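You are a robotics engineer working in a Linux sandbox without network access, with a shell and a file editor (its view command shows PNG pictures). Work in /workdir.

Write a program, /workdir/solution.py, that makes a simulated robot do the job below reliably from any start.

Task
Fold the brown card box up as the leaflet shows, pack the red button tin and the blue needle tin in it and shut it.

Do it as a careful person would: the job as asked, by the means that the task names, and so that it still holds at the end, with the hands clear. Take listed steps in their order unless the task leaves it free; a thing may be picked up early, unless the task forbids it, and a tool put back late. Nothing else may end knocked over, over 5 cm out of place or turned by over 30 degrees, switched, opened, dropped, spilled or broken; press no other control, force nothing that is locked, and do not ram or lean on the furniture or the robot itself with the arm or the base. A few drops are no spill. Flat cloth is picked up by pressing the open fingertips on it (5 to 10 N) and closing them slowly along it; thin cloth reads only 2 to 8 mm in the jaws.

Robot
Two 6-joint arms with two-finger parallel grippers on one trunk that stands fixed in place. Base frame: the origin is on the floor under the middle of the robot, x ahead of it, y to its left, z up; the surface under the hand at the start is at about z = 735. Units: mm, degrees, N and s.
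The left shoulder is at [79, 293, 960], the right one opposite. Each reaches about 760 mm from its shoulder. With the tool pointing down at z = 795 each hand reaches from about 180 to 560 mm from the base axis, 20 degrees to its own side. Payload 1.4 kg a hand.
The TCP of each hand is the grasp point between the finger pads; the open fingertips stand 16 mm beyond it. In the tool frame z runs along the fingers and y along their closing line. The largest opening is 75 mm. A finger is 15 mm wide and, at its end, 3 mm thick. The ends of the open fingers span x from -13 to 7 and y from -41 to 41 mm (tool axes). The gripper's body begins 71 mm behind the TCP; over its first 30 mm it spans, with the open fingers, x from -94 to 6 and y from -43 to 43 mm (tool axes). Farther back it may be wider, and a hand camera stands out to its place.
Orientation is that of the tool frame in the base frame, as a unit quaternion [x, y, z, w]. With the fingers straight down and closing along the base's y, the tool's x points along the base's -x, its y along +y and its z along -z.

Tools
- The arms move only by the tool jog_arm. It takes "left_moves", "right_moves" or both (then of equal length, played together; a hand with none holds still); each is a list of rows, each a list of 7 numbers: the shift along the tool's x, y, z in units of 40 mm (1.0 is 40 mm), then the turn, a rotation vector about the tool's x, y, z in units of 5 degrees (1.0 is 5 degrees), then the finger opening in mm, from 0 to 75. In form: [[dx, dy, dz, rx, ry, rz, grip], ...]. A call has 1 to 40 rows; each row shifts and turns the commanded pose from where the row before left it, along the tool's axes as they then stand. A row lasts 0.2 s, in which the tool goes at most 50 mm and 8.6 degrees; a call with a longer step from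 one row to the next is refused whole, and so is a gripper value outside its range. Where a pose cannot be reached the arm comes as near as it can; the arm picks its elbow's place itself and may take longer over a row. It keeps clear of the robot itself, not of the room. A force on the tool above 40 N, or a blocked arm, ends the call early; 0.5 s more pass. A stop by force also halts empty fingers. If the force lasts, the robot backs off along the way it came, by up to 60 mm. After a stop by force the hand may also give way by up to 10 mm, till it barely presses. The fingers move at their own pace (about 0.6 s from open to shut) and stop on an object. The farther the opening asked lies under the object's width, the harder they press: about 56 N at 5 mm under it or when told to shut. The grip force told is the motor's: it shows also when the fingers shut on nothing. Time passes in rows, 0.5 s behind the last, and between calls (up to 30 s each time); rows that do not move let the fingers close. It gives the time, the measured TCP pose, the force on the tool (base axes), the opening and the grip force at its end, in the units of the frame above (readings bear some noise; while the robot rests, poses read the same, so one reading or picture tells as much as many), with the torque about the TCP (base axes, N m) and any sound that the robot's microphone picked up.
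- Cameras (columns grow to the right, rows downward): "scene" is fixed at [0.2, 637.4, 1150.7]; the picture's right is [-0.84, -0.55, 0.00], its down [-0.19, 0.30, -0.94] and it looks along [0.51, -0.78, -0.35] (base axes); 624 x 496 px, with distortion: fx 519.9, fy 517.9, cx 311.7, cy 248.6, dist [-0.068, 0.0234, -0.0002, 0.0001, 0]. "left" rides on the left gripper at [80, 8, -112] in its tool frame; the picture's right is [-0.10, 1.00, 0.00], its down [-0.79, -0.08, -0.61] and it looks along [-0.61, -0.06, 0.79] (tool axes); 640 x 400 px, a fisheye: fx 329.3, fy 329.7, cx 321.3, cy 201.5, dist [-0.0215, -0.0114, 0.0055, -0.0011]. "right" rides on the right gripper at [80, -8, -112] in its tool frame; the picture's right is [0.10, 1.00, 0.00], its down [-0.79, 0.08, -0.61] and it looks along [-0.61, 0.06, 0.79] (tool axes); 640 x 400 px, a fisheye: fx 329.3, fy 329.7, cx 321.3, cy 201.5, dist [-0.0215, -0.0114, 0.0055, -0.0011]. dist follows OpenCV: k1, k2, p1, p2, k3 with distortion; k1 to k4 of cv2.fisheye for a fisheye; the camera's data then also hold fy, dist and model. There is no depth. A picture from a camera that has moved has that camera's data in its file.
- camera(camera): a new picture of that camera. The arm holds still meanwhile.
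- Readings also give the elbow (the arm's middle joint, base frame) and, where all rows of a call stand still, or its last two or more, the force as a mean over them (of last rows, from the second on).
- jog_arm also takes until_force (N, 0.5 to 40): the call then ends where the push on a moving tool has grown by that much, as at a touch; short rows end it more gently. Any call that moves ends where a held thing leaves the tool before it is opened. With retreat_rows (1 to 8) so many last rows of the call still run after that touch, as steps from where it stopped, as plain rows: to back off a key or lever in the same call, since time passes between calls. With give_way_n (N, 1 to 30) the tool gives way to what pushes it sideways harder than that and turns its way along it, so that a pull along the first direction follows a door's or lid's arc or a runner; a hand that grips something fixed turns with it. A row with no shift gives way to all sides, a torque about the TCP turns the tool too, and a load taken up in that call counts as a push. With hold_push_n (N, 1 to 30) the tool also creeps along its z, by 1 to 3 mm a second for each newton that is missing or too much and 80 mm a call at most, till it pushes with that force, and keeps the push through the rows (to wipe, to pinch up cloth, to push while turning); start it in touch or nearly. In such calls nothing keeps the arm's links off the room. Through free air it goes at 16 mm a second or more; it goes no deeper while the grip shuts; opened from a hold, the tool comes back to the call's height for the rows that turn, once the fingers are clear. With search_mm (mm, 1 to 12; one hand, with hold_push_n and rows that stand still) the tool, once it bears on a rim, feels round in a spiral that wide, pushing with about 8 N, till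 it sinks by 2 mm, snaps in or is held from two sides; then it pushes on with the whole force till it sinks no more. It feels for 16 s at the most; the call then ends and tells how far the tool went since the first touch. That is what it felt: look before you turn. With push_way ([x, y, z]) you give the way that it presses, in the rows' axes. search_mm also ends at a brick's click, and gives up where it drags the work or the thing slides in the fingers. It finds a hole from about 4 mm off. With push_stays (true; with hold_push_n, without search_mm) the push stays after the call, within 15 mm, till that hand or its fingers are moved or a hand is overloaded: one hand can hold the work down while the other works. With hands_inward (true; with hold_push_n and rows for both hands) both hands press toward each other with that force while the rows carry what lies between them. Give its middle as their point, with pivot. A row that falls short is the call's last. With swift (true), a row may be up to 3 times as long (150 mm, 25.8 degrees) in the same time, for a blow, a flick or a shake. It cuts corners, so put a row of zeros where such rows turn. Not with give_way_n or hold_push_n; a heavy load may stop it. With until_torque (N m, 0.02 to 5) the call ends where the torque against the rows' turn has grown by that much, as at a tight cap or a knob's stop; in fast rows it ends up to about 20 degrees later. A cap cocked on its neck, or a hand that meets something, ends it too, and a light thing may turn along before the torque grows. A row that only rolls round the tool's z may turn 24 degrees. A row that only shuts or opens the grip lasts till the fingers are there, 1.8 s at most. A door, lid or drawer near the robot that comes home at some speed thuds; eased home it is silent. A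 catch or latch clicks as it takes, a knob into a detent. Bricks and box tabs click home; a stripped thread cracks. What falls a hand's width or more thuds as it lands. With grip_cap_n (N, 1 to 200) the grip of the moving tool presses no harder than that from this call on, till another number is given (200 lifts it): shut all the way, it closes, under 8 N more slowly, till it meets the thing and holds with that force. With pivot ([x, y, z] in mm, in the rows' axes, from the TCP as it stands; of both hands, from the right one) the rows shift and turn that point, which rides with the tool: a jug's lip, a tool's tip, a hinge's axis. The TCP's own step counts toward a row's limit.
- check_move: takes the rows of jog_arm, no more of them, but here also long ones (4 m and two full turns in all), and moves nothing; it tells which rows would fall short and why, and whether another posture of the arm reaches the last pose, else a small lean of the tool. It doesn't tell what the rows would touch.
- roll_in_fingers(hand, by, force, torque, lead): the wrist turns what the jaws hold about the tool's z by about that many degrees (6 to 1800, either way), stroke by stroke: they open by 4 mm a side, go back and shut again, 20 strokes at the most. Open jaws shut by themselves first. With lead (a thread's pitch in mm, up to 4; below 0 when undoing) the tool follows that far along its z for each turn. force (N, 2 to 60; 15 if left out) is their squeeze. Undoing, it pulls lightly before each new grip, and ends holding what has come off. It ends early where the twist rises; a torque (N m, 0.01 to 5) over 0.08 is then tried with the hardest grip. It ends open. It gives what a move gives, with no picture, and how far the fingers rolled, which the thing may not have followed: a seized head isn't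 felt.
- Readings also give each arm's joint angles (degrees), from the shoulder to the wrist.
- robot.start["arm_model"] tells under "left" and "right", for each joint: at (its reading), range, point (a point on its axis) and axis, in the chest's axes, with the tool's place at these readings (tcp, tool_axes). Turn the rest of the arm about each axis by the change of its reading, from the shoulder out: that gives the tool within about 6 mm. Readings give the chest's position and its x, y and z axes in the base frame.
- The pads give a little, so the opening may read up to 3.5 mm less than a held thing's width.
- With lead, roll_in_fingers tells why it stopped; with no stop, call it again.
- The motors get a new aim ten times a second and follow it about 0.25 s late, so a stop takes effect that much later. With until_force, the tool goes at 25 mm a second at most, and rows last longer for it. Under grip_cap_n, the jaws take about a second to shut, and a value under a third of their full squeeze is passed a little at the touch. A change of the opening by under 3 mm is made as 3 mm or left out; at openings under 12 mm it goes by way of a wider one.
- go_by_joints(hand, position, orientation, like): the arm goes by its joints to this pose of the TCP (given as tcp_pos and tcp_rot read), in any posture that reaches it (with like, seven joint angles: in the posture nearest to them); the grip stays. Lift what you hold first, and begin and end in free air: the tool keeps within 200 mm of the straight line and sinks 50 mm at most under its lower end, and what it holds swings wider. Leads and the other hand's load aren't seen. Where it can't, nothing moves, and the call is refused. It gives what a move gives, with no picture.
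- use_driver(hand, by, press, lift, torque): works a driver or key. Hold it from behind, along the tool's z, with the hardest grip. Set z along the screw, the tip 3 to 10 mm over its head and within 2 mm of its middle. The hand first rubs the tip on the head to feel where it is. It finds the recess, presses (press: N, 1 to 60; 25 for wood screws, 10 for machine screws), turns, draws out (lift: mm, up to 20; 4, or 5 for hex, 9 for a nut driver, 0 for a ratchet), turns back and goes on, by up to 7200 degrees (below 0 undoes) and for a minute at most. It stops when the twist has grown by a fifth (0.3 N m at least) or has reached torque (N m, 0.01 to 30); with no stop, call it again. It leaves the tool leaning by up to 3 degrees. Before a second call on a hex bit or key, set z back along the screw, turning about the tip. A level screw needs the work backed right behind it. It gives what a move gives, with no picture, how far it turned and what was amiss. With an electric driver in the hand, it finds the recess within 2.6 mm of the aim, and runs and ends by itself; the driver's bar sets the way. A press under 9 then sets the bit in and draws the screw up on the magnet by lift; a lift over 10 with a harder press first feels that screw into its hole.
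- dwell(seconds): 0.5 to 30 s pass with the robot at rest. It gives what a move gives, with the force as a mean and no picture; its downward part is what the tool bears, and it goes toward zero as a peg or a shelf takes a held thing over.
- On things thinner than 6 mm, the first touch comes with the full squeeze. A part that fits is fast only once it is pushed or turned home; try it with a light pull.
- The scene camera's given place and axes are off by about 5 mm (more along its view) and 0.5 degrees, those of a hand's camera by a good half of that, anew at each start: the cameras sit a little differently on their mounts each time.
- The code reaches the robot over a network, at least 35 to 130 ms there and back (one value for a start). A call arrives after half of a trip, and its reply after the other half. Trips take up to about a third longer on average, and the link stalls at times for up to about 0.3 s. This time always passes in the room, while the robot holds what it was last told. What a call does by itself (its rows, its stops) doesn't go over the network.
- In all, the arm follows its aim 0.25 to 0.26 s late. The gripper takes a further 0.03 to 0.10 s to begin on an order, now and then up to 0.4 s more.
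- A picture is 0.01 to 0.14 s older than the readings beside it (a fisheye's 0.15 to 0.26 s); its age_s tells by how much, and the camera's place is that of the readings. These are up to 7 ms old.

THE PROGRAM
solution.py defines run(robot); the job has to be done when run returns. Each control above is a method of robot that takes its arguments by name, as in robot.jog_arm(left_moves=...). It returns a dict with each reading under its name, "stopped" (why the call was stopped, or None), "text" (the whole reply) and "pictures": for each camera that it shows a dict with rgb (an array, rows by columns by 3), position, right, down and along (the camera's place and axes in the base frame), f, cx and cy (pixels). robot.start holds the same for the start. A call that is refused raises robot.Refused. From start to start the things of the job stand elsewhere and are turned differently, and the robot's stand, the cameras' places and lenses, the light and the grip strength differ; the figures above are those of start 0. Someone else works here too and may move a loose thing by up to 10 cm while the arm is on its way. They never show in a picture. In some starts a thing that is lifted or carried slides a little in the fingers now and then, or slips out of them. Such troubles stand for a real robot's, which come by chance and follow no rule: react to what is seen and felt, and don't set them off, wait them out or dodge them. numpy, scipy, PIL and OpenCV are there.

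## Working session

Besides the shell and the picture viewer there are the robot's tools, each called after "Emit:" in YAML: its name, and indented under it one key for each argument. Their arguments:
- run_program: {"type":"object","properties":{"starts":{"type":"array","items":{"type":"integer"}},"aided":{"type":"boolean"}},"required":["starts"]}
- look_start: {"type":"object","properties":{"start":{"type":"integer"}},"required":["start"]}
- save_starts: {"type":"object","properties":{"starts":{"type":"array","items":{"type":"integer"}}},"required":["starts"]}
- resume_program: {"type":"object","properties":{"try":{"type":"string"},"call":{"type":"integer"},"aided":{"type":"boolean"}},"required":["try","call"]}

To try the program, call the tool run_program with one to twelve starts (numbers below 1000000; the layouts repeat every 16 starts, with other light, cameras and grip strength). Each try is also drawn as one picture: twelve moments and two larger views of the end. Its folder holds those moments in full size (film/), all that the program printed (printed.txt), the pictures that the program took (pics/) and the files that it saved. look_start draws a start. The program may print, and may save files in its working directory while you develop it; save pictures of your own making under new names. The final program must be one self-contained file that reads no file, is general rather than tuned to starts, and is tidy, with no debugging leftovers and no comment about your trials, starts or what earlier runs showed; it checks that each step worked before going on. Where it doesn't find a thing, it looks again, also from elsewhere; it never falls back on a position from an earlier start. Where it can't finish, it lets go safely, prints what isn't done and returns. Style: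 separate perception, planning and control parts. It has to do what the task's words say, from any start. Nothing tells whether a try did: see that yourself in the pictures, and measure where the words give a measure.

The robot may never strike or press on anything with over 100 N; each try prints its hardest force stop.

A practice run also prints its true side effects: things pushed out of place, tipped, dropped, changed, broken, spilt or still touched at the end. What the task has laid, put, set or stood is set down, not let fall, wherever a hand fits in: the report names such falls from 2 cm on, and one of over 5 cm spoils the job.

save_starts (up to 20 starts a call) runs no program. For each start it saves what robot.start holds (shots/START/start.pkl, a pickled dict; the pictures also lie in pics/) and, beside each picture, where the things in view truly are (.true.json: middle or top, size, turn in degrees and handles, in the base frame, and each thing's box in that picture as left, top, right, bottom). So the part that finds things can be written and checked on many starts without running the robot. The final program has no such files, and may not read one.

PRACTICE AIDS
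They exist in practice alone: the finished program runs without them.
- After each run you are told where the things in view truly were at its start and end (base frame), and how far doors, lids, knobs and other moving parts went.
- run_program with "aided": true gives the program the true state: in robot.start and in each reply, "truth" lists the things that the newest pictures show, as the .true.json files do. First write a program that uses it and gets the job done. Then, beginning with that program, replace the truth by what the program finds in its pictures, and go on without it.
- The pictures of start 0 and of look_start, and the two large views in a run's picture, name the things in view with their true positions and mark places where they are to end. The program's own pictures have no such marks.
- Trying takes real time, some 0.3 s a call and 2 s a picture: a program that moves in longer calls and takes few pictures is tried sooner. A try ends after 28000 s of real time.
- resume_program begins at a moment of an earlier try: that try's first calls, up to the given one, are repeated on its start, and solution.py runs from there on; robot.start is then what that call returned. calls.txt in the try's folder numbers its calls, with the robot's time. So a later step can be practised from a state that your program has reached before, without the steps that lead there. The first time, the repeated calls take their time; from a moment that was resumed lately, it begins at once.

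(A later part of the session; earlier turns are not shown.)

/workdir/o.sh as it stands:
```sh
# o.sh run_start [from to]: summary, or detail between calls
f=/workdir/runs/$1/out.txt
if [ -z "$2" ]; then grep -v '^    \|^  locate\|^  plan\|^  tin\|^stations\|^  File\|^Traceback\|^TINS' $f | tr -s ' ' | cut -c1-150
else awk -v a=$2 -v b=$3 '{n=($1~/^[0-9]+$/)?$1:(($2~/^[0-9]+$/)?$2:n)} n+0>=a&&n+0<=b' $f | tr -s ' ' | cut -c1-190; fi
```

```bash
cd /workdir && cat dev/e_plan.py
```

```text
# ---------------------------------------------------------------------------
# Planning: paths of the fingertips, in the box's frame unless said otherwise
# ---------------------------------------------------------------------------

CREASE_MOMENT = 1.25  # N mm for each mm of a crease
HOLD_FORCE = 20.0
TIP_Z = 16.0
FINGER_BALLS = 6
SET_PAUSE = (0, 5.0)  # a leg of so many seconds in which a crease takes its set
FEELING = -1  # for a leg's speed: its steps are taken one by one, as long as the hand does not press hard
STAND_FRONT, STAND_TOP = 150.0, 890.0  # the plate that carries the arms


class Step:
    """A true tool pose with the jaws' opening and the force to exert at a point of the tool."""

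    def __init__(self, tool, grip, force=(0, 0, 0), point=(0, 0, TIP_Z)):
        self.tool, self.grip, self.force, self.point = tool, grip, vec(*force), vec(*point)

    @property
    def tip(self):
        return apply(self.tool, self.point)

    def within(self, frame):
        return Step(frame @ self.tool, self.grip, frame[:3, :3] @ self.force, self.point)

    def but(self, shift=(0, 0, 0), grip=None, force=(0, 0, 0)):
        return Step(pose(shift) @ self.tool, self.grip if grip is None else grip, force, self.point)

    def braced(self, against):
        return self.but(force=self.force - (0.8, 0.8, 0) * against.force)

    def above(self, height):
        return self.but(max(0, height - self.tip[2]) * EZ)


def aim(heading, tilt, roll=0.0):
    """Tool axes for fingers that lean from straight down toward a heading."""
    return turn(heading * EZ) @ turn(-tilt * EY) @ np.diag([-1.0, 1, -1]) @ turn(roll * EZ)


def bearing(direction):
    return atan2(direction[1], direction[0])


def between(table, key):
    """Interpolates the rows of a table by their first column."""
    keys, *columns = np.transpose(table)
    return [np.interp(key, keys, column) for column in columns]


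def choose(options, score, enough):
    """The first option that scores enough, else the best one."""
    tried = []
    for option in options:
        tried.append((score(option), option))
        if tried[-1][0] >= enough:
            break
    return max(tried, key=lambda entry: entry[0])[1]


PARKED = {hand: Step(pose((290, 300 * SIGN[hand], 930), aim(0, 3)), 75) for hand in HANDS}


def by_joints(hand, first, last, aside=0.0):
    """Steps from one step to another along the arm's joints, swinging so many degrees to its own side meanwhile."""
    a, b = joints_for(hand, first.tool), joints_for(hand, last.tool)
    shares = np.linspace(0, 1, 9)[1:]
    swings = aside * np.minimum(1, 4 * np.minimum(shares, 1 - shares))
    if aside:
        shares = np.clip(1.34 * shares - 0.17, 0, 1)
    return [Step(tool_pose(hand, a + share * (b - a) - swing * np.eye(6)[0]), last.grip)
            for share, swing in zip(shares, swings)]


def survey_steps(hand, box):
    """Postures of many kinds from which a hand's camera sees the blank."""
    steps = []
    for swing, tilt, roll, distance, x in ((0, 25, 0, 330, 30), (50, 35, 0, 270, 30), (0, 40, -70, 250, 0),
                                           (-45, 40, -30, 250, -30), (0, 25, 60, 260, 0)):
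        axes = aim(bearing(box[:3, 3] - ARM_ROOT[hand]) + SIGN[hand] * swing, tilt, SIGN[hand] * roll)
        eye = apply(box, (x, 0, 0)) - distance * axes @ unit((-0.4, 0, 0.9))
        eye[0] += max(0, 400 - box[0, 3])
        steps.append(Step(pose(eye - axes @ CAMERA_MOUNT[hand][:3, 3], axes), 75))
    return [step for step in steps if joint_margin(hand, step.tool) > 4 and step.tip[2] > box[2, 3] + 45]


def arm_balls(hand, step):
    """Rows of centre and radius of balls that cover fingers, gripper, camera and forearm (base frame)."""
    balls = vec(*[(x, s * (step.grip / 2 + y), z, r) for x, y, z, r in ((0, 1, 8, 8), (-8, 4, -15, 16), (-18, 8, -45, 26))
                  for s in (1, -1)],
                *[(x, y, -84, 25) for x in (-77, -44, -11) for y in (-26, 26)],
                (-44, 0, -125, 36), (-44, 0, -166, 38), (20, 0, -122, 10), (50, 0, -120, 12),
                (87, 9 * SIGN[hand], -119, 20))
    balls[:, :3] = apply(step.tool, balls[:, :3])
    _, points, directions = arm_chain(hand, joints_for(hand, step.tool))
    links = np.vstack([np.linspace(points[2], points[3], 6), points[4] + 55 * SIGN[hand] * directions[4]])
    return np.vstack([balls, np.column_stack([links, np.full(len(links), 44)])])


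def as_balls(points):
    return np.pad(points, ((0, 0), (0, 1)))


def room_between(a, b):
    return (np.linalg.norm(a[:, None, :3] - b[:, :3], axis=2) - a[:, None, 3] - b[:, 3]).min()


def room_to_furniture(balls, table):
    """Distance of the balls from the robot's stand, the table top and whatever stands far out on it."""
    x, _, z, radius = balls.T
    stand = np.hypot(np.maximum(x - STAND_FRONT, 0), np.maximum(z - STAND_TOP, 0))
    things = np.where(x > 450, np.maximum(table.room(balls), z - table.height - 200), np.inf)
    return min((np.minimum(stand, things) - radius).min(), (z - radius)[FINGER_BALLS:].min() - table.height)


def room_to_card(balls, box, folds):
    """Distance of the balls from the panels that stand off the table."""
    room = np.inf
    for name, frame in panel_frames(folds).items():
        if frame[2, 2] < 0.95:
            outline = PANELS[name].outline
            local = apply(inverse(box @ frame), balls[:, :3])
            nearest = np.clip(local, (*outline.min(0), 0), (*outline.max(0), 0))
            room = min(room, (np.linalg.norm(local - nearest, axis=1) - balls[:, 3]).min())
    return room


def finger_points(opening, finger):
    """Points on the four long edges of a finger (of both if finger is 0), in tool axes."""
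    back = np.arange(0, 70, 1.5)
    thick, wide = np.interp(back, (0, 14, 78), (2.2, 5.3, 32)), np.interp(back, (0, 16, 78), (-5, -13, -62))
    return np.concatenate([np.column_stack([x + 0 * back, s * (opening / 2 + y + 0 * back), TIP_Z - back])
                           for s in ((finger,) if finger else (1, -1)) for x in (7, wide) for y in (0, thick)])


def finger_room(step, folds):
    """Distance of the fingers from the panels that stand off the table."""
    return room_to_card(as_balls(apply(step.tool, finger_points(step.grip, 0)[::3])), np.eye(4), folds)


def tip_at(place, axes, opening=0.0, finger=0, force=(0, 0, 0)):
    """The step that has the lower corner of a fingertip at a place."""
    point = vec(7 if axes[2, 0] <= 0.05 else -5, finger * opening / 2, TIP_Z)
    return Step(pose(place - axes @ point, axes), opening, force, point)


class Hinge:
    """Where a panel's crease lies and how the panel stands, for given folds."""

    def __init__(self, name, folds, angle=None):
        panel = self.panel = PANELS[name]
        self.frame = panel_frames(folds if angle is None else {**folds, name: angle})[name]
        self.pivot = apply(self.frame, panel.pivot)
        self.axis, self.outward, self.inward = (self.frame[:3, :3] @ v for v in (panel.axis, panel.outward, EZ))
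        self.width = np.linalg.norm(panel.outline[0] - panel.outline[1])
        self.moment = CREASE_MOMENT * self.width
        self.length = ((PANELS["inner" if name in ("front", "top") else name].outline - panel.pivot[:2]) @ panel.outward[:2]).max()

    def spot(self, along, radius):
        return self.pivot + along * self.axis + radius * self.outward


def edge_axes(name, way, tilt, lean):
    """Jaws across a flat panel's crease; the fingers tilt one way along it and lean in over the rim."""
    axis = PANELS[name].axis
    return turn(-lean * axis) @ aim(bearing(way * axis), tilt)


def hook_step(hinge, along, radius, axes, bite, lift, opening=75):
    """One open finger's tip digs into the panel's cut edge and carries it by friction."""
    finger = np.sign(axes[:, 1] @ hinge.panel.outward)
    force = lift * hinge.inward - bite * hinge.outward
    return tip_at(hinge.spot(along, radius - 0.45 * bite) - hinge.inward, axes, opening, finger, force)


def hook_legs(name, along, radius, axes, bite, top):
    """Legs (speed, steps) that land beside a flat panel, bite its edge and bend it off the table."""
    def at(angle, bite, lift, out=0):
        return hook_step(Hinge(name, {}, angle), along, radius + out, axes, bite, lift)

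    lift = Hinge(name, {}).moment / radius
    sink = pose(-EZ)
    arc = [0, 3, 6, 9, 12, 16, *range(20, top + 1, 5)]
    return [(120, [at(0, 0, 0, 3).but(13 * EZ)]),
            (30, [at(0, 0, 0, 3).within(sink), at(0, 0, -5, 3).within(sink)]),
            (60, [at(0, bite, -5).within(sink)]),
            (100, [at(angle, np.interp(angle, (30, 60), (bite, 5)), lift * min(1, angle / 8)) for angle in arc]),
            (60, [at(top, 0, 0), at(top, 0, 0, 15)])]


def push_step(hinge, along, radius, depth, axes, load=1.0, bite=0.0, opening=0.0, finger=0):
    """A finger bears on a panel's rim or outer face, with its tip so deep beyond the rim."""
    points = apply(tip_at(np.zeros(3), axes, opening, finger).tool, finger_points(opening, finger))
    swing = np.arange(0, 140, 2.0)[:, None]
    tips = -depth * (cos(swing) * hinge.outward + sin(swing) * hinge.inward)
    placed = points + tips[:, None]
    free = np.argmin(((placed @ hinge.outward < 0) & (placed @ hinge.inward > 0)).any(1))
    place = hinge.spot(along, radius) - CARD / 2 * hinge.inward + tips[free]
    lever = radius if swing[free] > 25 else radius - depth
    return tip_at(place, axes, opening, finger, load * hinge.moment / lever * hinge.inward - bite * hinge.outward)


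def crease_legs(name, along, way, tilt, start, top):
    """Legs that get one finger under a panel that stands off the table, bend it over and let it come back."""
    radius, outward = Hinge(name, {}).length, PANELS[name].outward
    gap_below = radius * sin(start)

    def at(angle, load, bite=0.0):
        axes = edge_axes(name, way, tilt, np.interp(angle, (20, 100), (18, 32)))
        depth = np.interp(angle, (45, 70), (min(10, gap_below), 9))
        return push_step(Hinge(name, {}, angle), along, radius, depth, axes, load, bite, 30, np.sign(axes[:, 1] @ outward))

    first = at(start, 0)
    down = -EZ * (gap_below < 10)
    load = 1.3 if start < 40 else 0.5  # a crease that has been bent before is limp
    arc = np.interp(np.arange(14), (0, 4, 13), (start, start + 24, min(top, 140)))
    return [(120, [first.but(5 * outward + 13 * EZ)] * 3),
            (30, [first.but(5 * outward + down), first.but(5 * outward + down, force=4 * down)]),
            (60, [first.but(-3 * outward + down, force=3 * down - 9 * outward * (start < 40))]),
            (70, [at(angle, load * min(1, k / 2), np.interp(angle, (25, 80), (10, 0))) for k, angle in enumerate(arc)]),
            (FEELING, [at(angle, 1.3, 1) for angle in np.arange(top, 140, -3.5)[::-1]]),
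            SET_PAUSE,
            (70, [at(*pair) for pair in zip(np.linspace(top - 10, top / 2 - 8, 5), (0.7, 0.4, 0.2, 0, 0))])]


def touch_step(hinge, along, radius, axes, load, opening=0.0, finger=0):
    """A finger bears on a panel's outer face, with its tip over the given spot."""
    points = apply(tip_at(np.zeros(3), axes, opening, finger).tool, finger_points(opening, finger))
    over = (np.abs(points @ hinge.axis + along) < hinge.width / 2) & (points @ hinge.outward + radius < hinge.length)
    place = hinge.spot(along, radius) - (CARD / 2 + (points[over] @ hinge.inward).max()) * hinge.inward
    return tip_at(place, axes, opening, finger, load * hinge.moment / radius * hinge.inward)


# The ear's angle, the fingers' lean forward and inward, and the heading of their broad back. The
# tip has to bear low and far from the crease, or the side wall gives way instead of the ear.
EAR_POSTURES = {"front": [(0, 5, 38, 90), (45, 22, 28, 90), (90, 28, 12, 90), (140, 30, 2, 90)],
                "back": [(0, 20, 30, 0), (55, 8, 32, 0), (90, 10, 12, 10), (140, 10, 6, 40)]}


def ear_legs(hand, end, start, top):
    name, s = f"{hand} {end} ear", SIGN[hand]

    def at(angle, load):
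        hinge = Hinge(name, {hand + " side": 90}, angle)
        forward, inward, heading = between(EAR_POSTURES[end], angle)
        height = np.interp(angle * (load == 1), (70, 140), (15, 7))
        axes = turn((-s * inward, -forward, 0)) @ aim(-s * heading, 0)
        return touch_step(hinge, (height - 25) * hinge.axis[2], hinge.length - 13, axes, load)

    return [(120, [at(start - 22, 0)]),
            (70, [at(start, 0)] + [at(angle, 1) for angle in np.linspace(start, top, 14)]),
            SET_PAUSE,
            (70, [at(*pair) for pair in zip(np.linspace(top - 10, top / 2 - 12, 5), (0.5, 0.2, 0, 0, 0))])]


def roll_over_legs(along, folds, way, tilt):
    """Legs that raise the front wall and roll its inner half over, with one finger left behind the wall."""
    rim = Hinge("front", {}).length
    curl = folds["top"] + folds["inner"]

    def raising(angle, load):
        depth = np.interp(angle, (30, 85), (min(10, rim * sin(front_slope(folds)) - 1), 20))
        return push_step(Hinge("front", {}, angle), along, rim, depth, edge_axes("front", way, tilt, 30), load)

    def righting(angle):
        axes = edge_axes("front", way, tilt, 35)
        return tip_at(Hinge("front", {}, angle).spot(along, 40) - 3 * EX, axes, 75, -np.sign(axes[0, 1]))

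    def rolling(angle, level):
        top = min(0.85 * angle, 92)
        hinge = Hinge("inner", {"front": 92, "top": top}, angle - top)
        axes = edge_axes("front", way, tilt, np.interp(angle, (level - 70, level), (30, 0)))
        radius = np.interp(angle, (70, 120), (30, 36))
        opening = touch_step(hinge, along, radius, axes, 1).tip[0] + HALF + np.interp(angle, (0, 60, 140), (0, 14, 6))
        return touch_step(hinge, along, radius, axes, 0.9, max(0, opening), np.sign(axes[0, 1]))

    if curl > 55 and folds["front"] > 30:
        return [(120, [righting(folds["front"] - 15)]),
                (60, [righting(angle) for angle in np.linspace(folds["front"], 92, 4)]),
                (40, [rolling(angle, 130) for angle in range(80, 141, 10)])]
    start = front_slope(folds)
    return [(120, [raising(start, 0).but(-8 * EX)]),
            (80, [raising(start, 0)] + [raising(angle, 1) for angle in np.linspace(start, 92, 9)]),
            (50, [rolling(angle, 70) for angle in range(20, 141, 10)])]


def front_slope(folds):
    """The angle at which the rim of the front wall's strip stands off the table."""
    return folds["front"] + 0.53 * folds["top"] + 0.46 * folds["inner"]


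def lock_step(along, way, tilt, x, lean=0.0, opening=0.0, height=10.0):
    """The jaws stand across both halves of the front wall."""
    return tip_at(vec(x, along, height), edge_axes("front", way, tilt, lean), opening)


def press_legs(step, force):
    """Legs that press something home from above."""
    return [(120, [step.but(18 * EZ)]), (30, [step, step.but(force=-force * EZ)]), SET_PAUSE, (30, [step.but(8 * EZ)])]


def seat_legs(along, opening, heading, sway):
    """The fingertips lie across the front wall's top and press its tabs down into their slots."""
    place = pose((-70.5, along, WALL + CARD / 2), turn(sway * EX) @ aim(heading, 0))
    return press_legs(Step(place @ pose((-1, 0, -TIP_Z)), opening), 24)


def home_legs(way, tilt):
    """One finger presses the lid down till the other meets the front wall's top."""
    return press_legs(lock_step(0, way, tilt, -60, opening=24, height=WALL + CARD / 2), 10)


def steps_of(legs):
    return [step for speed, steps in legs if speed for step in steps]


def holding_steps(hand, box, spots):
    """Ways to hold the card down with the shut fingers."""
    root = apply(inverse(box), ARM_ROOT[hand])
    for tilt, swing, roll in product((25, 35, 45), (10, 45, -25, 75, -55), (0, 40, -40, 80, -80)):
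        for spot in spots:
            place = vec(*spot, 0)
            axes = aim(bearing(place - root) - SIGN[hand] * swing, tilt, SIGN[hand] * roll)
            yield tip_at(place, axes, force=-HOLD_FORCE * EZ)


def pinch_step(hinge, along, radius, way, tilt, opening):
    """The jaws stand across an upright wall."""
    axes = aim(bearing(way * hinge.axis), tilt)
    return tip_at(hinge.spot(along, radius), axes, opening)


def lift_legs(wing, folds, way, tilt):
    """Legs that take the lid by a wing and bend it off the table."""
    pinch = pinch_step(Hinge(wing, {wing: 90}), 0, 16, way, tilt, 36)
    lifted = [pinch.but(grip=0).within(panel_frames({"back": back, "lid": lid})["lid"])
              for back, lid in np.linspace((folds["back"], folds["lid"]), (34, 14), 6)]
    return [(120, [lifted[0].but(45 * EZ, grip=36)]), (80, [lifted[0].but(grip=36)] + lifted[:1] * 6), (70, lifted),
            (0, 2.0), (80, [lifted[-1].but(grip=36)] * 4 + [lifted[-1].but(-30 * lifted[-1].tool[:3, 2], grip=36)])]


def lid_step(back, lid, depth, way, tilt, load=1.0, lean=38.0, opening=0.0):
    hinge = Hinge("lid", {"back": back}, lid)
    axes = edge_axes("lid", way, tilt, lean)
    return push_step(hinge, 0, hinge.length, depth, axes, load, 0, opening, -np.sign(axes[0, 1]))


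def flap_step(lid, flap, way, tilt, load=1.0):
    return touch_step(Hinge("flap", {"back": 90, "lid": lid}, flap), 0, 24, edge_axes("front", way, tilt, 42), 0.6 * load)


def raise_legs(folds, way, tilt):
    """Legs that get under the lid's rim, push the back wall upright and let it come back."""
    depth = min(22, Hinge("flap", folds).pivot[2] - 3)
    stages = np.linspace((folds["back"], folds["lid"], depth), (90, 14, 28), 9)
    first = lid_step(*stages[0], way, tilt, 0)
    easing = [lid_step(back, 3, 25, way, tilt, 0) for back in (80, 65, 50, 35)]
    return [(120, [first.but(32 * EX)]), (90, [first] + [lid_step(*stage, way, tilt) for stage in stages]),
            SET_PAUSE, (90, easing + [easing[-1].but(35 * EX)])]


def lower_legs(folds, way, tilt):
    """Legs that swing the lid over till its flap hangs just above the front wall.

    On the way one finger slides down the lid while the jaws open, so that the other backs the back wall.
    """
    def at(back, lid, depth, opening=0.0, load=1.0):
        return lid_step(back, max(lid, min(folds["lid"], 54)), depth, way, tilt, load, 35, opening)

    start = (folds["back"], folds["lid"], 25)
    first = at(*start, load=0)
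    return [(120, [first.but(-25 * Hinge("lid", folds).inward + 10 * EX)]),
            (90, [first] + [at(*stage) for stage in np.linspace(start, (91, 18, 35), 5)]),
            (70, [at(91, 24, 58, 30), at(91, 30, 80, 60), at(91, 38, 80, 75), at(91, 46, 80, 75), at(90, 54, 80, 75)]),
            (40, [at(90, 62, 80, 75), at(90, 70, 80, 75)])]


def closing_step(lid, way, tilt, push=0.0):
    """The lid's hand goes on from the end of the lowering; it also pushes toward the front."""
    step = lid_step(90, lid, 80, way, tilt, lean=np.interp(lid, (70, 90), (35, 28)), opening=75)
    return step.but(force=step.force - push * EX)


def tuck_legs(way, tilt):
    """Legs that hold the front wall down, leave it, bend the lid's flap in, follow it down and leave it."""
    axes = edge_axes("front", way, tilt, 40)
    press = tip_at(vec(-75, 0, WALL + CARD / 2), axes, 8, -np.sign(axes[0, 1]), (4, 0, -14))
    bending = [flap_step(70, flap, way, tilt, np.interp(flap, (60, 100), (0, 1))) for flap in np.linspace(40, 112, 8)]
    sinking = [flap_step(lid, flap, way, tilt) for lid, flap in ((73, 109), (77, 107), (80, 104))]
    return [(40, [press.but(), press]),
            (80, [press.but(), press.but(5 * EZ - 5 * EX), press.but(10 * EZ - 40 * EX)]),
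            (80, [press.but(40 * EZ - 40 * EX), flap_step(70, 25, way, tilt, 0).but(-10 * EX)]),
            (50, bending), (40, sinking),
            (60, [sinking[-1].but(6 * EZ - 10 * EX), sinking[-1].but(25 * EZ - 40 * EX)])]


def grasp_step(place, heading, tilt, opening):
    """The jaws stand across a tin that lies at a pose."""
    axes, pad = aim(heading, tilt), vec(0, 0, 10)
    return Step(place @ pose(12 * EZ - axes @ pad, axes), opening)


def haul_steps(hand, first, last, detour):
    """A level way from one step to another (base frame) that bulges by a detour."""
    steps = by_joints(hand, first, last)
    bulges = np.sqrt(np.abs(sin(np.linspace(0, 180, len(steps) + 1)[1:])))
    return [step.but(bulge * detour + (last.tip[2] - step.tip[2]) * EZ) for step, bulge in zip(steps, bulges)]


def room_to_tin(points, name, place):
    """How far the nearest of some points is from a tin, seen from above."""
    hull = cv2.convexHull(apply(place, TINS[name].solid)[:, :2].astype(np.float32))
    return min(-cv2.pointPolygonTest(hull, (float(x), float(y)), True) for x, y, _ in points)


# Where the arms can best work on each part of the box: x, y and the turn toward the hand that takes the lid.
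STATIONS = {"first ears": (380, 0, -30), "last ears": (380, 0, 30), "front": (430, 0, 55), "wings": (350, 0, 0), "lid": (400, -60, 68)}


def settle(table, wanted, folds, turns=(0,)):
    """The pose next to a wanted one at which the box lies on the bare table, and its drawback in mm."""
    rim = np.vstack([apply(frame, PANELS[name].rim) for name, frame in panel_frames(folds).items()])
    shifts = np.mgrid[-80:81:10, -100:101:10, :1].reshape(3, -1).T
    options = []
    for angle in turns:
        frame = wanted @ table_pose(0, 0, 0, angle)
        crowding = np.maximum(25 - table.room(apply(frame, rim) + shifts[:, None]), 0).max(1)
        drawback = 8 * crowding + np.linalg.norm(shifts, axis=1) + 4 * abs(angle)
        options.append((pose(shifts[drawback.argmin()]) @ frame, drawback.min()))
    return min(options, key=lambda option: option[1])


def plan_stations(table):
    """The hand that takes the lid, and the box's pose at each station."""
    plans = []
    walls = {name: 90 for name in PANELS if name.endswith(("side", "ear"))}
    for hand, reluctance in (("right", 0), ("left", 200)):
        found = {name: settle(table, table_pose(x, SIGN[hand] * y, table.height + CARD / 2, SIGN[hand] * yaw),
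                              {**walls, "front": 90 * (name != "front")}, range(-20, 21, 5))
                 for name, (x, y, yaw) in STATIONS.items()}
        plans.append((reluctance + sum(drawback for _, drawback in found.values()), hand,
                      {name: frame for name, (frame, _) in found.items()}))
    return min(plans, key=lambda plan: plan[0])[1:]


def way_between(table, start, goal, folds):
    """Poses through which the box can be drawn without meeting anything."""
    return [start, *(settle(table, blend(start, goal, k / 6), {**folds, "front": 90})[0] for k in range(1, 6)), goal]


def plan_depot(table, swept, name, place):
    """The nearest place for a tin that is within easy reach and out of the box's way."""
    places, radius = TableMap.PLACES, TINS[name].radius
    reach = np.linalg.norm(places - ARM_ROOT["left" if place[1, 3] > 0 else "right"][:2], axis=2)
    lack = np.max([radius + 55 - swept, radius + 35 - table.depth, reach - 590, 260 - places[..., 0]], 0)
    cost = 20 * lack.clip(0) + (reach - 450).clip(0) + np.linalg.norm(places - place[:2, 3], axis=2)
    return pose((*places.reshape(-1, 2)[cost.argmin()], table.height), place[:3, :3])
```

```bash
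cd /workdir && cat dev/b_box.py dev/f_ctl.py dev/h_dev.py dev/z_run.py
```

```text
# ---------------------------------------------------------------------------
# Model of the box. Its frame lies in the middle of the floor panel, with x
# toward the lid, y toward the left side and z up.
# ---------------------------------------------------------------------------

TABLE_Z = 735.0
CARD = 3.0
HALF = 76.5
WALL = 49.0
TABS = 2
EAR_X = 73.2
LID_X = HALF + WALL
FLAP_X = 268.5
WING_Y = 71.4
TOP_X, INNER_X = -125.7, -132.7


class Panel:
    """A flat piece of the blank; its first edge is the crease to its parent."""

    def __init__(self, parent, outline):
        self.parent = parent
        self.outline = np.array(outline, float)
        corners = np.pad(self.outline, ((0, 0), (0, 1)))
        self.rim = np.linspace(corners, np.roll(corners, -1, 0), 5, axis=1).reshape(-1, 3)
        a, b = self.outline[:2]
        self.pivot = np.append((a + b) / 2, 0)
        self.outward = np.append(unit([b[1] - a[1], a[0] - b[0]]), 0)
        if self.outward[:2] @ (self.outline.mean(0) - a) < 0:
            self.outward *= -1
        self.axis = np.cross(self.outward, EZ)


def make_panels():
    def both_halves(half):
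        return [(half[0][0], -half[0][1])] + half + [(x, -y) for x, y in half[:0:-1]]

    panels = {
        "floor": Panel(None, both_halves([(-HALF, HALF), (HALF, HALF)])),
        "front": Panel("floor", both_halves([(-HALF, 76.0), (TOP_X, 76.0)])),
        "top": Panel("front", both_halves([(TOP_X, 73.5), (INNER_X, 73.5)])),
        "inner": Panel("top", both_halves([(INNER_X, 73.5), (-177.8, 70.5), (-177.8, 59), (-180.7, 56.5),
                                           (-180.7, 25), (-177.8, 22.5)])),
        "back": Panel("floor", both_halves([(HALF, 76.0), (LID_X, 76.0)])),
        "lid": Panel("back", both_halves([(LID_X, WING_Y), (FLAP_X, WING_Y)])),
        "flap": Panel("lid", both_halves([(FLAP_X, 67), (306, 55)])),
    }
    for hand, s in SIGN.items():
        outlines = {
            "side": ("floor", [(-EAR_X, HALF), (EAR_X, HALF), (EAR_X, 125.5), (-EAR_X, 125.5)]),
            "front ear": (hand + " side", [(-EAR_X, 79.3), (-EAR_X, 123.5), (-112, 123.5), (-132, 113.4),
                                           (-132, 79.3)]),
            "back ear": (hand + " side", [(EAR_X, 79.3), (EAR_X, 123.5), (109, 123.5), (127.5, 113.6),
                                          (127.5, 79.3)]),
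            "wing": ("lid", [(131, WING_Y), (259.5, WING_Y), (243.5, 112.4), (175, 112.4), (155, 101.8), (141, 91),
                             (133, 80)]),
        }
        for name, (parent, outline) in outlines.items():
            panels[f"{hand} {name}"] = Panel(parent, [(x, s * y) for x, y in outline])
    return panels


PANELS = make_panels()
LOCKED = {"front": 90, "top": 85, "inner": 95,
          **{f"{hand} {name}": 90 for hand in HANDS for name in ("side", "front ear")}}


def is_locked(folds):
    """The rolled-over front wall holds the front ears and the sides."""
    return folds["front"] > 80 and folds["top"] + folds["inner"] > 160


def is_shut(folds, gape):
    return folds["back"] > 80 and folds["back"] + folds["lid"] > 180 - gape


def panel_frames(folds):
    """For each panel, the motion from its flat place to its folded place."""
    frames = {"floor": np.eye(4)}
    for name, panel in PANELS.items():
        if panel.parent:
            frames[name] = frames[panel.parent] @ about(panel.pivot, folds.get(name, 0.0) * panel.axis)
    return frames


def panel_solids(folds):
    """The corners of each panel's two faces."""
    return [apply(frame, [(x, y, z) for z in (-CARD / 2, CARD / 2) for x, y in PANELS[name].outline])
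            for name, frame in panel_frames(folds).items()]


class Tin:
    """A tin's shape, about the middle of its bottom; the jaws take it across its y axis."""

    def __init__(self, outline, height, turns):
        self.solid = vec(*[(x, y, z) for z in (0, height) for x, y in outline])
        self.width, self.height = 2 * self.solid[:, 1].max(), height
        self.radius = np.linalg.norm(outline, axis=1).max()
        self.turns = turns  # the turns about the upright that leave it the same


TINS = {"blue": Tin([(40, 22), (-40, 22), (-40, -22), (40, -22)], 18, (0, 180)),
        "red": Tin([(27 * cos(a), 27 * sin(a)) for a in range(0, 360, 15)], 19, range(0, 360, 15))}


# ---------------------------------------------------------------------------
# Perception
# ---------------------------------------------------------------------------


class View:
    """A picture with its lens, and the camera's pose as the robot reads it."""

    def __init__(self, picture):
        self.rgb = np.asarray(picture["rgb"])
        self.smooth = cv2.blur(self.rgb, (3, 3))
        self.fisheye = picture.get("model") == "fisheye"
        self.dist = np.append(picture.get("dist", []), np.zeros(5))[:5]
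        self.focal = vec(picture["f"], picture.get("fy", picture["f"]))
        self.centre = vec(picture["cx"], picture["cy"])
        axes = np.column_stack([picture["right"], picture["down"], picture["along"]])
        self.read_pose = pose(picture["position"], Rotation.from_matrix(axes).as_matrix())

    def project(self, camera, points):
        """Pixels of points, for a camera pose given in the points' frame."""
        p = (np.asarray(points, float) - camera[:3, 3]) @ camera[:3, :3]
        k = self.dist
        radius = np.maximum(np.hypot(p[..., 0], p[..., 1]), 1e-9)
        angle = np.minimum(np.arctan2(radius, p[..., 2]), 1.5)
        if self.fisheye:
            a2 = angle * angle
            size = angle * (1 + a2 * (k[0] + a2 * (k[1] + a2 * (k[2] + a2 * k[3]))))
        else:
            a2 = np.tan(angle) ** 2
            size = np.tan(angle) * (1 + a2 * (k[0] + a2 * (k[1] + a2 * k[4])))
            size = np.where(angle > 0.9, 9.0, size)
        return self.centre + self.focal * p[..., :2] * (size / radius)[..., None]


# ---------------------------------------------------------------------------
# Control
# ---------------------------------------------------------------------------

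ROW_TIME = 0.2


class Trouble(Exception):
    """A step of the job did not go as planned."""


class LostHold(Trouble):
    """What the jaws held has left them, or has given way."""


class Unfinished(Exception):
    """A step of the job cannot be done."""


class Arms:
    """Moves both hands along paths of steps in the base frame."""

    def __init__(self, robot):
        self.robot = robot
        self.reading = robot.start
        self.models = {hand: ArmModel(hand) for hand in HANDS}
        self.ordered = {hand: self.read(hand) for hand in HANDS}
        self.table_tints = {}
        self.clicks = 0
        self.sag = {hand: np.zeros(3) for hand in HANDS}
        self.step = {hand: Step(self.read(hand), 75) for hand in HANDS}

    def read(self, hand):
        axes = Rotation.from_quat(self.reading[hand + "_tcp_rot"]).as_matrix()
        return pose(self.reading[hand + "_tcp_pos"], axes)

    def tool(self, hand):
        return self.models[hand].true_pose(self.read(hand))

    def opening(self, hand):
        return self.reading[hand + "_gripper_width"]

    def force(self, hand):
        return vec(*self.reading[hand + "_force"])

    def order_for(self, hand, step):
        strain = joint_strain(hand, step.tool, apply(step.tool, step.point), step.force)
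        return pose(self.sag[hand]) @ self.models[hand].read_pose(step.tool, strain)

    def learn_sag(self, hand):
        """Notes how far a hand in free air has come to rest from where it was ordered."""
        self.sag[hand] += 0.4 * (np.clip(gap(self.read(hand), self.ordered[hand])[0], -12, 12) - self.sag[hand])

    def leeway(self, hand, step):
        """Degrees that a step leaves to the joints' limits."""
        return min(joint_margin(hand, self.order_for(hand, step)), joint_margin(hand, step.tool) + 2)

    def follow(self, paths, speed=150.0, **options):
        """Plays a list of steps for each hand, side by side."""
        orders = {hand: [(self.ordered[hand], self.step[hand].grip)] for hand in paths}
        for k in range(max(len(path) for path in paths.values())):
            legs = {}
            for hand, path in paths.items():
                step = self.step[hand] = path[min(k, len(path) - 1)]
                legs[hand] = (*orders[hand][-1], self.order_for(hand, step), step.grip)
            sizes = [np.linalg.norm(gap(a, b), axis=1) / (speed * ROW_TIME, 8) for a, _, b, _ in legs.values()]
            count = max(1, int(np.ceil(np.max(sizes))))
            for hand, (a, grip, b, new_grip) in legs.items():
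                orders[hand] += [(blend(a, b, t), grip + t * (new_grip - grip)) for t in np.arange(1, count + 1) / count]
        for first in range(1, len(orders[hand]), 40):
            self.send({hand: orders[hand][first:first + 40] for hand in paths}, options)

    def send(self, orders, options):
        moves = {}
        for hand, path in orders.items():
            rows = moves[hand + "_moves"] = []
            for target, grip in path:
                step = inverse(self.ordered[hand]) @ target
                rows.append([float(v) for v in (*step[:3, 3] / 40, *turn_of(step) / 5, np.clip(grip, 0, 75))])
                self.ordered[hand] = target
        self.note(self.robot.jog_arm(**moves, **options))
        why = self.reading["stopped"] or ("out of reach" in self.reading["text"] and "out of reach")
        if why:
            for hand in orders:
                self.ordered[hand], self.step[hand] = self.read(hand), Step(self.tool(hand), self.step[hand].grip)
            raise (LostHold if "left the tool" in why else Trouble)(f"a move fell short ({why})")

    def back_off(self, height):
        """Opens both hands a little, draws them back and up to a height, and makes sure of their orders."""
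        for hand in HANDS:
            step = self.step[hand].but(grip=min(75, self.opening(hand) + 14))
            back = step.but(-40 * step.tool[:3, 2] * (step.tip[2] < height))
            for path in ([step] * 3 + [back], [back.above(height)]):
                with suppress(Trouble):
                    self.follow({hand: path}, 70)
        for hand in HANDS:
            tool = self.read(hand)
            with suppress(self.robot.Refused):
                self.reading = self.robot.go_by_joints(hand=hand, position=tool[:3, 3].tolist(),
                                                       orientation=Rotation.from_matrix(tool[:3, :3]).as_quat().tolist())
                self.ordered[hand] = tool

    def note(self, reading):
        self.reading = reading
        self.clicks += sum(line.count("click") for line in reading["text"].splitlines() if line.startswith("heard"))

    def wait(self, seconds):
        self.note(self.robot.dwell(seconds=seconds))

    def view(self, camera):
        """A new picture, with the parts that the grippers hide marked."""
        view = View(self.robot.camera(camera=camera)["pictures"][camera])
        view.name = camera
        view.pose = view.read_pose
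        if camera in HANDS:
            view.read_tool = self.read(camera)
            view.pose = self.tool(camera) @ self.models[camera].mount
        solids = [apply(inverse(view.pose) @ self.tool(hand), solid)
                  for hand in HANDS for solid in hand_solids(self.opening(hand))]
        view.clear = clear_mask(view, solids)
        if camera not in self.table_tints:
            self.table_tints[camera] = table_tint(view)
        view.table_tint = self.table_tints[camera]
        return view


def survey(arms, shift):
    """Finds the flat blank and calibrates both arms on it. Returns its pose, those of the tins and a map of the table."""
    def go(targets):
        arms.follow({hand: by_joints(hand, arms.step[hand], step) + [step] * 2 for hand, step in targets.items()}, 220)

    go({hand: step.but(shift) for hand, step in PARKED.items()})
    views = [arms.view(camera) for camera in ("scene", *HANDS)]
    middle = table_pose(420, 0, TABLE_Z + CARD / 2, 0)
    box, _ = search_outline(views, "card", panel_solids({}), middle, 300, range(0, 360, 5), 6)
    sightings, tips = [], {}
    for hand in HANDS:
        for step in survey_steps(hand, pose(shift / 2) @ box):
            go({**PARKED, hand: step})
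            views.append(arms.view(hand))
            sightings += sight_blank(views[-1], box)
        own = [view for view in views if view.name == hand]
        tips[hand] = own[0], find_fingertips(hand, own)
        if sum(sighting[0] == hand for sighting in sightings) < max(2, len(own) - 2):
            raise Trouble("the blank is not where it seemed to be")
    models, box, misfit = calibrate(sightings, tips, box)
    if misfit > 1.8:
        raise Trouble("the views of the blank disagree")
    arms.models = models
    for view in views[1:]:
        view.pose = models[view.name].true_pose(view.read_tool) @ models[view.name].mount
    height = box[2, 3] - CARD / 2
    tins = find_tins(views, height)
    if len(tins) < len(TINS):
        raise Trouble("a tin is not to be seen")
    loose = [apply(box, solid) for solid in panel_solids({})] + [apply(tins[n], 1.3 * TINS[n].solid) for n in TINS]
    return box, tins, TableMap(views, height, loose)


import pickle, time, os, sys, contextlib, traceback, copy
def ab(k): return ''.join(w[0] for w in k.split()) if ' ' in k else k
class Tap:
    """dev wrapper: counts calls, keeps truth"""
    def __init__(s,r): s.r=r; s.start=r.start; s.Refused=r.Refused; s.n=0; s.last=r.start; s.truth=r.start.get('truth'); s.folds={}; s.things={}; s.note()
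    def note(s):
        if s.truth: s.folds.update(truth_state(s.truth)[1]); s.things.update({t['name']:t for t in s.truth})
    def __getattr__(s,name):
        def f(**kw):
            s.n+=1
            o=getattr(s.r,name)(**kw); s.truth=o.get('truth',s.truth); s.note()
            if name!='camera':
                s.last=o
                extra=[l[:150] for l in o['text'].split('\n') if l and not l.startswith(('clock','left_','right_','chest','left joints allow','right joints allow')) and 'stops so far' not in l]
                if extra: print('!!',s.n,extra)
            return o
        return f
J=None;STATES={};LOG=[];STAGE=0
def save():
    STATES[robot.n]=copy.deepcopy(dict(stage=STAGE,job={k:v for k,v in vars(J).items() if k not in('arms','table','hold')},hold={h:vars(s) for h,s in J.hold.items()},
        arms={k:getattr(J.arms,k) for k in('ordered','sag','table_tints','clicks')},err={h:J.arms.models[h].errors for h in HANDS},step={h:vars(J.arms.step[h]) for h in HANDS}));STATES['table']=vars(J.table)
def restore(A,name):
    global STAGE
    d,n=name.split('/');S=pickle.load(open('/workdir/runs/'+d+'/states.pkl','rb'));st=S[int(n)];robot.n=int(n);STAGE=st['stage']
    vars(A).update(st['arms']);A.models={h:ArmModel(h,st['err'][h]) for h in HANDS};A.step={h:Step(**st['step'][h]) for h in HANDS}
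    T=TableMap.__new__(TableMap);vars(T).update(S['table']);J=DevJob(A,st['job']['box'],st['job']['tins'],T);vars(J).update(st['job']);J.hold={h:Step(**s) for h,s in st['hold'].items()}
    return J
def say(*hands):
    A=J.arms;out=''
    for h in hands:
        s=A.step[h];I=inverse(J.frames[h]);p=apply(I@A.tool(h),s.point)
        out+=f"{h[0]} {p} e{p-apply(I,s.tip)} F{np.round(A.force(h)@J.box[:3,:3]).astype(int)} "+(f'w{A.opening(h)}/{A.reading[h+"_finger_force"]}N ' if abs(A.opening(h)-s.grip)>1 else '')
    print('    ',robot.n,' '.join(out.split()),brief(robot.truth or []))
def log(kind,views,**k):
    LOG.append(dict(kind=kind,n=robot.n,stage=STAGE,views=[{a:(np.uint8(x) if a=='clear' else x) for a,x in vars(v).items() if a!='smooth'} for v in views],true=dict(robot.folds),things=dict(robot.things),**k))
def truly(): t=robot.things.get('brown card box');return '<%d %d y%d>'%(*t['centre'][:2],t['yaw']+90) if t else ''
_read_box=read_box
def read_box(views,box,folds,guesses):
    log('look',views,box=box,folds=dict(folds),guesses=[dict(g) for g in guesses]);t=time.process_time()
    B,F,q=_read_box(views,box,folds,guesses);T=robot.folds
    show=[k for k in F if k in guesses[0] or abs(F[k]-T.get(k,F[k]))>5 or abs(F[k]-folds[k])>5]
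    print(f'LOOK {robot.n} t{robot.last["clock"]:.0f} [{B[0,3]:.0f} {B[1,3]:.0f} y{yaw_of(B):.0f}]{truly()} q{q:.2f}',*[f'{ab(k)}={F[k]:.0f}'+(f'/{T[k]:.0f}' if k in T else '') for k in show])
    if TRUTH: F.update({k:v*(abs(v)>1) for k,v in T.items()})
    return B,F,q
_fit_edges=fit_edges;FIT=[0]
def fit_edges(*a): FIT[0]=_fit_edges(*a);return FIT[0]
_find_tin=find_tin
def find_tin(views,name,near,reach):
    if len(views)<8: log('tin',views,name=name,near=near,reach=reach)
    P,f=_find_tin(views,name,near,reach);t=robot.things.get({'red':'red button tin','blue':'blue needle tin'}[name])
    print(f'  tin {robot.n} {name} {P[:2,3]} y{yaw_of(P):.0f} fit {f:.2f}',t and (t['centre'],t['yaw'],t['tilt']) or '');return P,f
class DevJob(Job):
    split=99
    def move(s,paths,speed,**o):
        for k in range(0,max(map(len,paths.values())),s.split):
            Job.move(s,{h:p[k:k+s.split] for h,p in paths.items()},speed,**o);say(*[h for h in paths if h not in s.hold]);save()
    def plan_hold(s,hand,spots,busy,bends):
        h=Job.plan_hold(s,hand,spots,busy,bends)
        print(f'  plan {OTHER[hand][0]} ease {s.ease(OTHER[hand],busy):.0f} z{busy[0].tool[:3,2]}; hold {h.tip[:2]} ease {s.ease(hand,[h]):.0f} apart {room_between(s.balls(hand,[h]),s.balls(OTHER[hand],busy)):.0f} card {room_to_card(s.balls(hand,[h]),s.box,{**s.folds,**bends}):.0f} fing {min(finger_room(h,s.folds),finger_room(h,{**s.folds,**bends})):.0f} z{h.tool[:3,2]}');return h
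    def locate(s,view):
        if DRY: s.frames[view]=s.box;return
        log('locate',[view],box=s.box,folds=dict(s.folds),tool=s.arms.tool(view.name))
        try: Job.locate(s,view)
        finally: p,_,(S,)=FIT[0];print('  locate',robot.n,view.name[0],p[:4],f'{(S.sure>.4).sum()}/{len(S.sure)}')
    def look(s,*a):
        if DRY:
            s.overview(np.zeros(3),0);s.arms.clicks+=STAGE>5;print('LOOK',robot.n,round(robot.last['clock']),s.box[:2,3],round(yaw_of(s.box)));return []
        v=Job.look(s,*a);save();return v
    def look_for_tins(s):
        if DRY: return
        Job.look_for_tins(s);save();print('TINS',robot.n)
    def haul(s,name,hand,t):
        f=s.arms.follow
        def g(p,*a,**k): print('  haul',*[x.tip.round() for x in p[hand][1:-1:2]]);return f(p,*a,**k)
        s.arms.follow=g
        try: Job.haul(s,name,hand,t)
        finally: del s.arms.follow
    def carry_tin(s,name,goal,*a):
        print('  carry',name,apply(s.box,goal[:3,3]));Job.carry_tin(s,name,goal,*a)
        if DRY: s.tins[name]=s.box@goal
def stages(last=99):
    global STAGE
    print('stations',J.lid_hand,[(k,v[:2,3],round(yaw_of(v))) for k,v in J.stations.items()])
    for STAGE,f in list(enumerate(J.stages()))[STAGE:last+1]: f()
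    print('DONE')
def main(): stages()
def run(r):
    global J,robot
    t=time.time()
    with open('out.txt','w') as fh, contextlib.redirect_stdout(fh):
        try:
            robot=Tap(r); A=Arms(robot)
            J=restore(A,RESUME) if RESUME else DevJob(A,*survey(A,np.zeros(3)));save()
            main()
        except Exception: print(traceback.format_exc(-3))
        print('real %.0f cpu %.0f'%(time.time()-t,time.process_time()))
    pickle.dump(LOG,open('log.pkl','wb'));pickle.dump(STATES,open('states.pkl','wb'))
RESUME=None;DRY=False;TRUTH=False


def set_up(arms):
    """Surveys the table; if that fails, it is done again from other places."""
    for shift in LOOKOUT_SHIFTS:
        try:
            return Job(arms, *survey(arms, shift))
        except Trouble as trouble:
            print(f"finding the box and the tins: {trouble}")
            arms.back_off(TABLE_Z + 90)
    raise Unfinished("finding the box and the tins")


def run(robot):
    arms = Arms(robot)
    try:
        for stage in set_up(arms).stages():
            stage()
    except (Unfinished, robot.Refused) as reason:
        print(f"The box is not packed and shut. Not done: {reason}, and all that comes after it.")
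        with suppress(robot.Refused):
            arms.back_off(TABLE_Z + 90)
    else:
        print("The box is folded up, packed and shut.")
```

```bash
cd /workdir && sh o.sh 048_start3 236 300 | cut -c1-170; echo ======; sh o.sh 048_start4 | grep -n -i 'front\|click' | head
```

```text
 locate 237 l [-0.8 -0.7 -1.7 -0.6] 86/158
 locate 238 r [4.2 1.5 0.3 0.8] 87/162
 239 r [49. -4.5 -1.5] e[-1. -4.5 -1.5] F[ 0 1 18] 
 240 l [-184.2 38.8 -1.3] e[-0.5 -1.2 0.7] F[-2 -2 6] 
 241 l [-176.6 37.6 -1. ] e[ 1.4 -2.4 1. ] F[-10 -3 7] 
 242 l [-130.7 40.1 78.7] e[12. 0.1 1.4] F[-7 -3 0] front=44 inner=11 lfe=78 ls=82 rfe=80 rs=83 top=12
 243 l [-152.7 40.1 89.9] e[ 1.2 0.1 -0.7] F[5 2 0] front=16 inner=0 lfe=75 rfe=77 top=0
LOOK 248 t439 [452 -19 y-55]<449 -21 y-55> q0.77 front=15/16 top=1/0
 tin 248 blue [ 270. -241.] y120 fit 0.31 ([258.0, -262.0, 744.0], -105.0, 0)
 tin 248 red [556. 297.] y14 fit 0.98 ([553.0, 291.0, 744.0], -53.0, 0)
 plan l ease 57 z[ 0.5 0.3 -0.8]; hold [50. 0.] ease 28 apart 50 card -1 fing 7 z[-0.4 0.4 -0.8]
 locate 252 l [ 0.6 0.2 -2.6 -0.3] 109/168
 locate 253 r [1.6 0.1 1.6 0.1] 139/260
 254 r [51.7 -3.3 -2.7] e[ 1.7 -3.3 -2.7] F[ 1 3 18] 
 255 l [-72.5 40.6 88.3] e[4.6 0.6 3.9] F[-4 -2 1] front=87 inner=6 lfe=89 ls=79 rfe=89 top=7
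 256 l [-47.3 40.7 23.7] e[-2.9 0.7 2.5] F[-2 0 6] inner=90 ls=85 rs=85 top=48
 257 l [-72.7 39.5 13.4] e[-2.7 -0.5 3.4] F[-4 -2 7] w8.8/19.6N front=90 inner=119 ls=88 rs=88 top=60
 258 l [-72.9 39.6 13.6] e[-0.9 -0.4 3.6] F[5 1 8] w8.3/53.6N 
 259 l [-71.7 40.9 13.5] e[0.3 0.9 3.5] F[8 3 9] w11.7/54.3N <449 -21 737 y-55 t0> top=56
 260 l [-72.7 39.4 15.8] e[-0.7 -0.6 5.8] F[-10 -1 8] w9.2/53.8N <449 -21 738 y-56 t1> inner=116 top=64
 261 l [-70.9 42. 13.4] e[1.1 2. 3.4] F[ 7 2 10] w14.2/54.5N <449 -21 737 y-55 t0> inner=122 rbe=76 top=49
 262 l [-73. 40.3 19. ] e[-1. 0.3 9. ] F[-11 -1 14] w10.4/53.9N <450 -21 741 y-56 t3> back=3 inner=112 top=68
 263 l [-71.4 42.8 13.2] e[0.6 2.8 3.2] F[ 8 1 10] w16.0/54.3N <450 -19 737 y-55 t1> back=-1 inner=123 rbe=74 top=45
 264 l [-74.3 41.5 21.3] e[-2.3 1.5 11.3] F[-10 0 16] w12.6/54.1N <452 -20 742 y-55 t4> back=4 inner=105 top=75
 265 l [-69.3 41.2 10.1] e[3.7 1.2 0.1] F[4 1 1] <452 -20 736 y-55 t0> back=0 front=89 top=57
 266 l [-75. 40.1 66.2] e[-2. 0.1 -3.8] F[ 1 0 -2] front=52 inner=72 lfe=86 rfe=86 top=40
LOOK 271 t485 [455 -17 y-55]<452 -20 y-55> q0.81 front=52/52 top=81/40 inner=30/72 ls=90/88 lfe=76/86 rfe=79/86
 tin 271 blue [ 274. -238.] y120 fit 0.23 ([258.0, -262.0, 744.0], -105.0, 0)
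 tin 271 red [555. 294.] y-10 fit 1.08 ([553.0, 291.0, 744.0], -53.0, 0)
 plan l ease 54 z[ 0.6 0.3 -0.8]; hold [50. 0.] ease 31 apart 34 card 6 fing 8 z[-0.5 0.2 -0.8]
 locate 275 l [ 1.3 2.4 -2.8 -0.5] 105/125
 locate 276 r [ 2. 1.2 -0.4 -0.1] 95/185
 277 r [51.6 -4.8 -1.7] e[ 1.6 -4.8 -1.7] F[ 0 -3 19] 
 278 l [-85. 39.2 36.9] e[-6.9 -0.8 -3.1] F[-6 -1 1] front=76 lfe=88 rfe=88
 279 l [-51. 38. 18.7] e[-6.6 -2. -2.5] F[ 2 -1 0] front=87 inner=107 ls=92 rs=92
 280 l [-73.7 38.6 8.9] e[-3.7 -1.4 -1.1] F[-5 -2 0] w8.5/34.1N front=90 inner=118 lfe=90 top=61
 281 l [-74.2 39.3 8.7] e[-2.2 -0.7 -1.3] F[3 1 2] w8.5/33.7N rfe=90
 282 l [-75.1 39.2 8.9] e[-3.1 -0.8 -1.1] F[10 4 2] w11.5/50.7N <452 -18 737 y-54 t0> inner=120 top=56
 283 l [-74. 38.9 14.5] e[-2. -1.1 4.5] F[-9 -1 7] w8.8/54.3N <454 -18 740 y-55 t3> back=3 inner=116 top=64
 284 l [-75.9 40.9 9.4] e[-3.9 0.9 -0.6] F[4 0 4] w13.3/53.5N <454 -14 738 y-53 t1> back=-1 inner=121 top=52
 285 l [-74.6 41. 19.7] e[-2.6 1. 9.7] F[-12 1 14] w9.5/54.2N <456 -15 743 y-55 t5> back=5 inner=110 top=70
 286 l [-75.5 43.2 10. ] e[-3.5 3.2 -0. ] F[4 0 6] w15.5/54.1N <456 -12 739 y-53 t2> back=-1 inner=122 top=49
 287 l [-76.5 42.7 22. ] e[-4.5 2.7 12. ] F[-12 1 17] w11.7/53.8N <458 -14 744 y-55 t6> back=6 inner=107 top=73
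 288 l [-69.4 41.1 8.4] e[ 3.6 1.1 -1.6] F[5 2 0] <457 -15 736 y-55 t0> back=0 front=88 inner=102 top=58
 289 l [-72.2 38.5 67. ] e[ 0.8 -1.5 -3. ] F[ 0 1 -2] front=52 inner=72 lfe=87 ls=90 rfe=88 top=40
LOOK 294 t539 [460 -12 y-55]<457 -15 y-55> q0.79 front=53/52 top=80/40 inner=32/72 lfe=76/87 rfe=79/88
 tin 294 blue [ 497. -126.] y148 fit 0.25 ([258.0, -262.0, 744.0], -105.0, 0)
 tin 294 red [557. 297.] y-10 fit 1.10 ([553.0, 291.0, 744.0], -53.0, 0)
 plan l ease 54 z[ 0.6 0.3 -0.8]; hold [50. 0.] ease 33 apart 34 card 8 fing 10 z[-0.5 0.2 -0.8]
 locate 298 l [ 1.6 1.4 -2.6 -0.4] 100/123
 locate 299 r [ 2.9 1.8 -0.3 -0.4] 85/188
 300 r [51.4 -4.2 -1.2] e[ 1.4 -4.2 -1.2] F[-2 -1 16] 
======
13:LOOK 211 t390 [434 3 y-55]<444 -2 y-56> q0.83 front=4/4 top=-0/2
14:LOOK 226 t418 [435 3 y-56]<445 -2 y-56> q0.82 front=14/15 top=4/4
15:!! 238 ['heard: click, click']
16:LOOK 245 t456 [436 5 y-56]<447 -2 y-57> q0.79 front=90/90 top=85/76 inner=95/103 ls=90/90 lfe=90/90 rs=90/90 rfe=90/90
```

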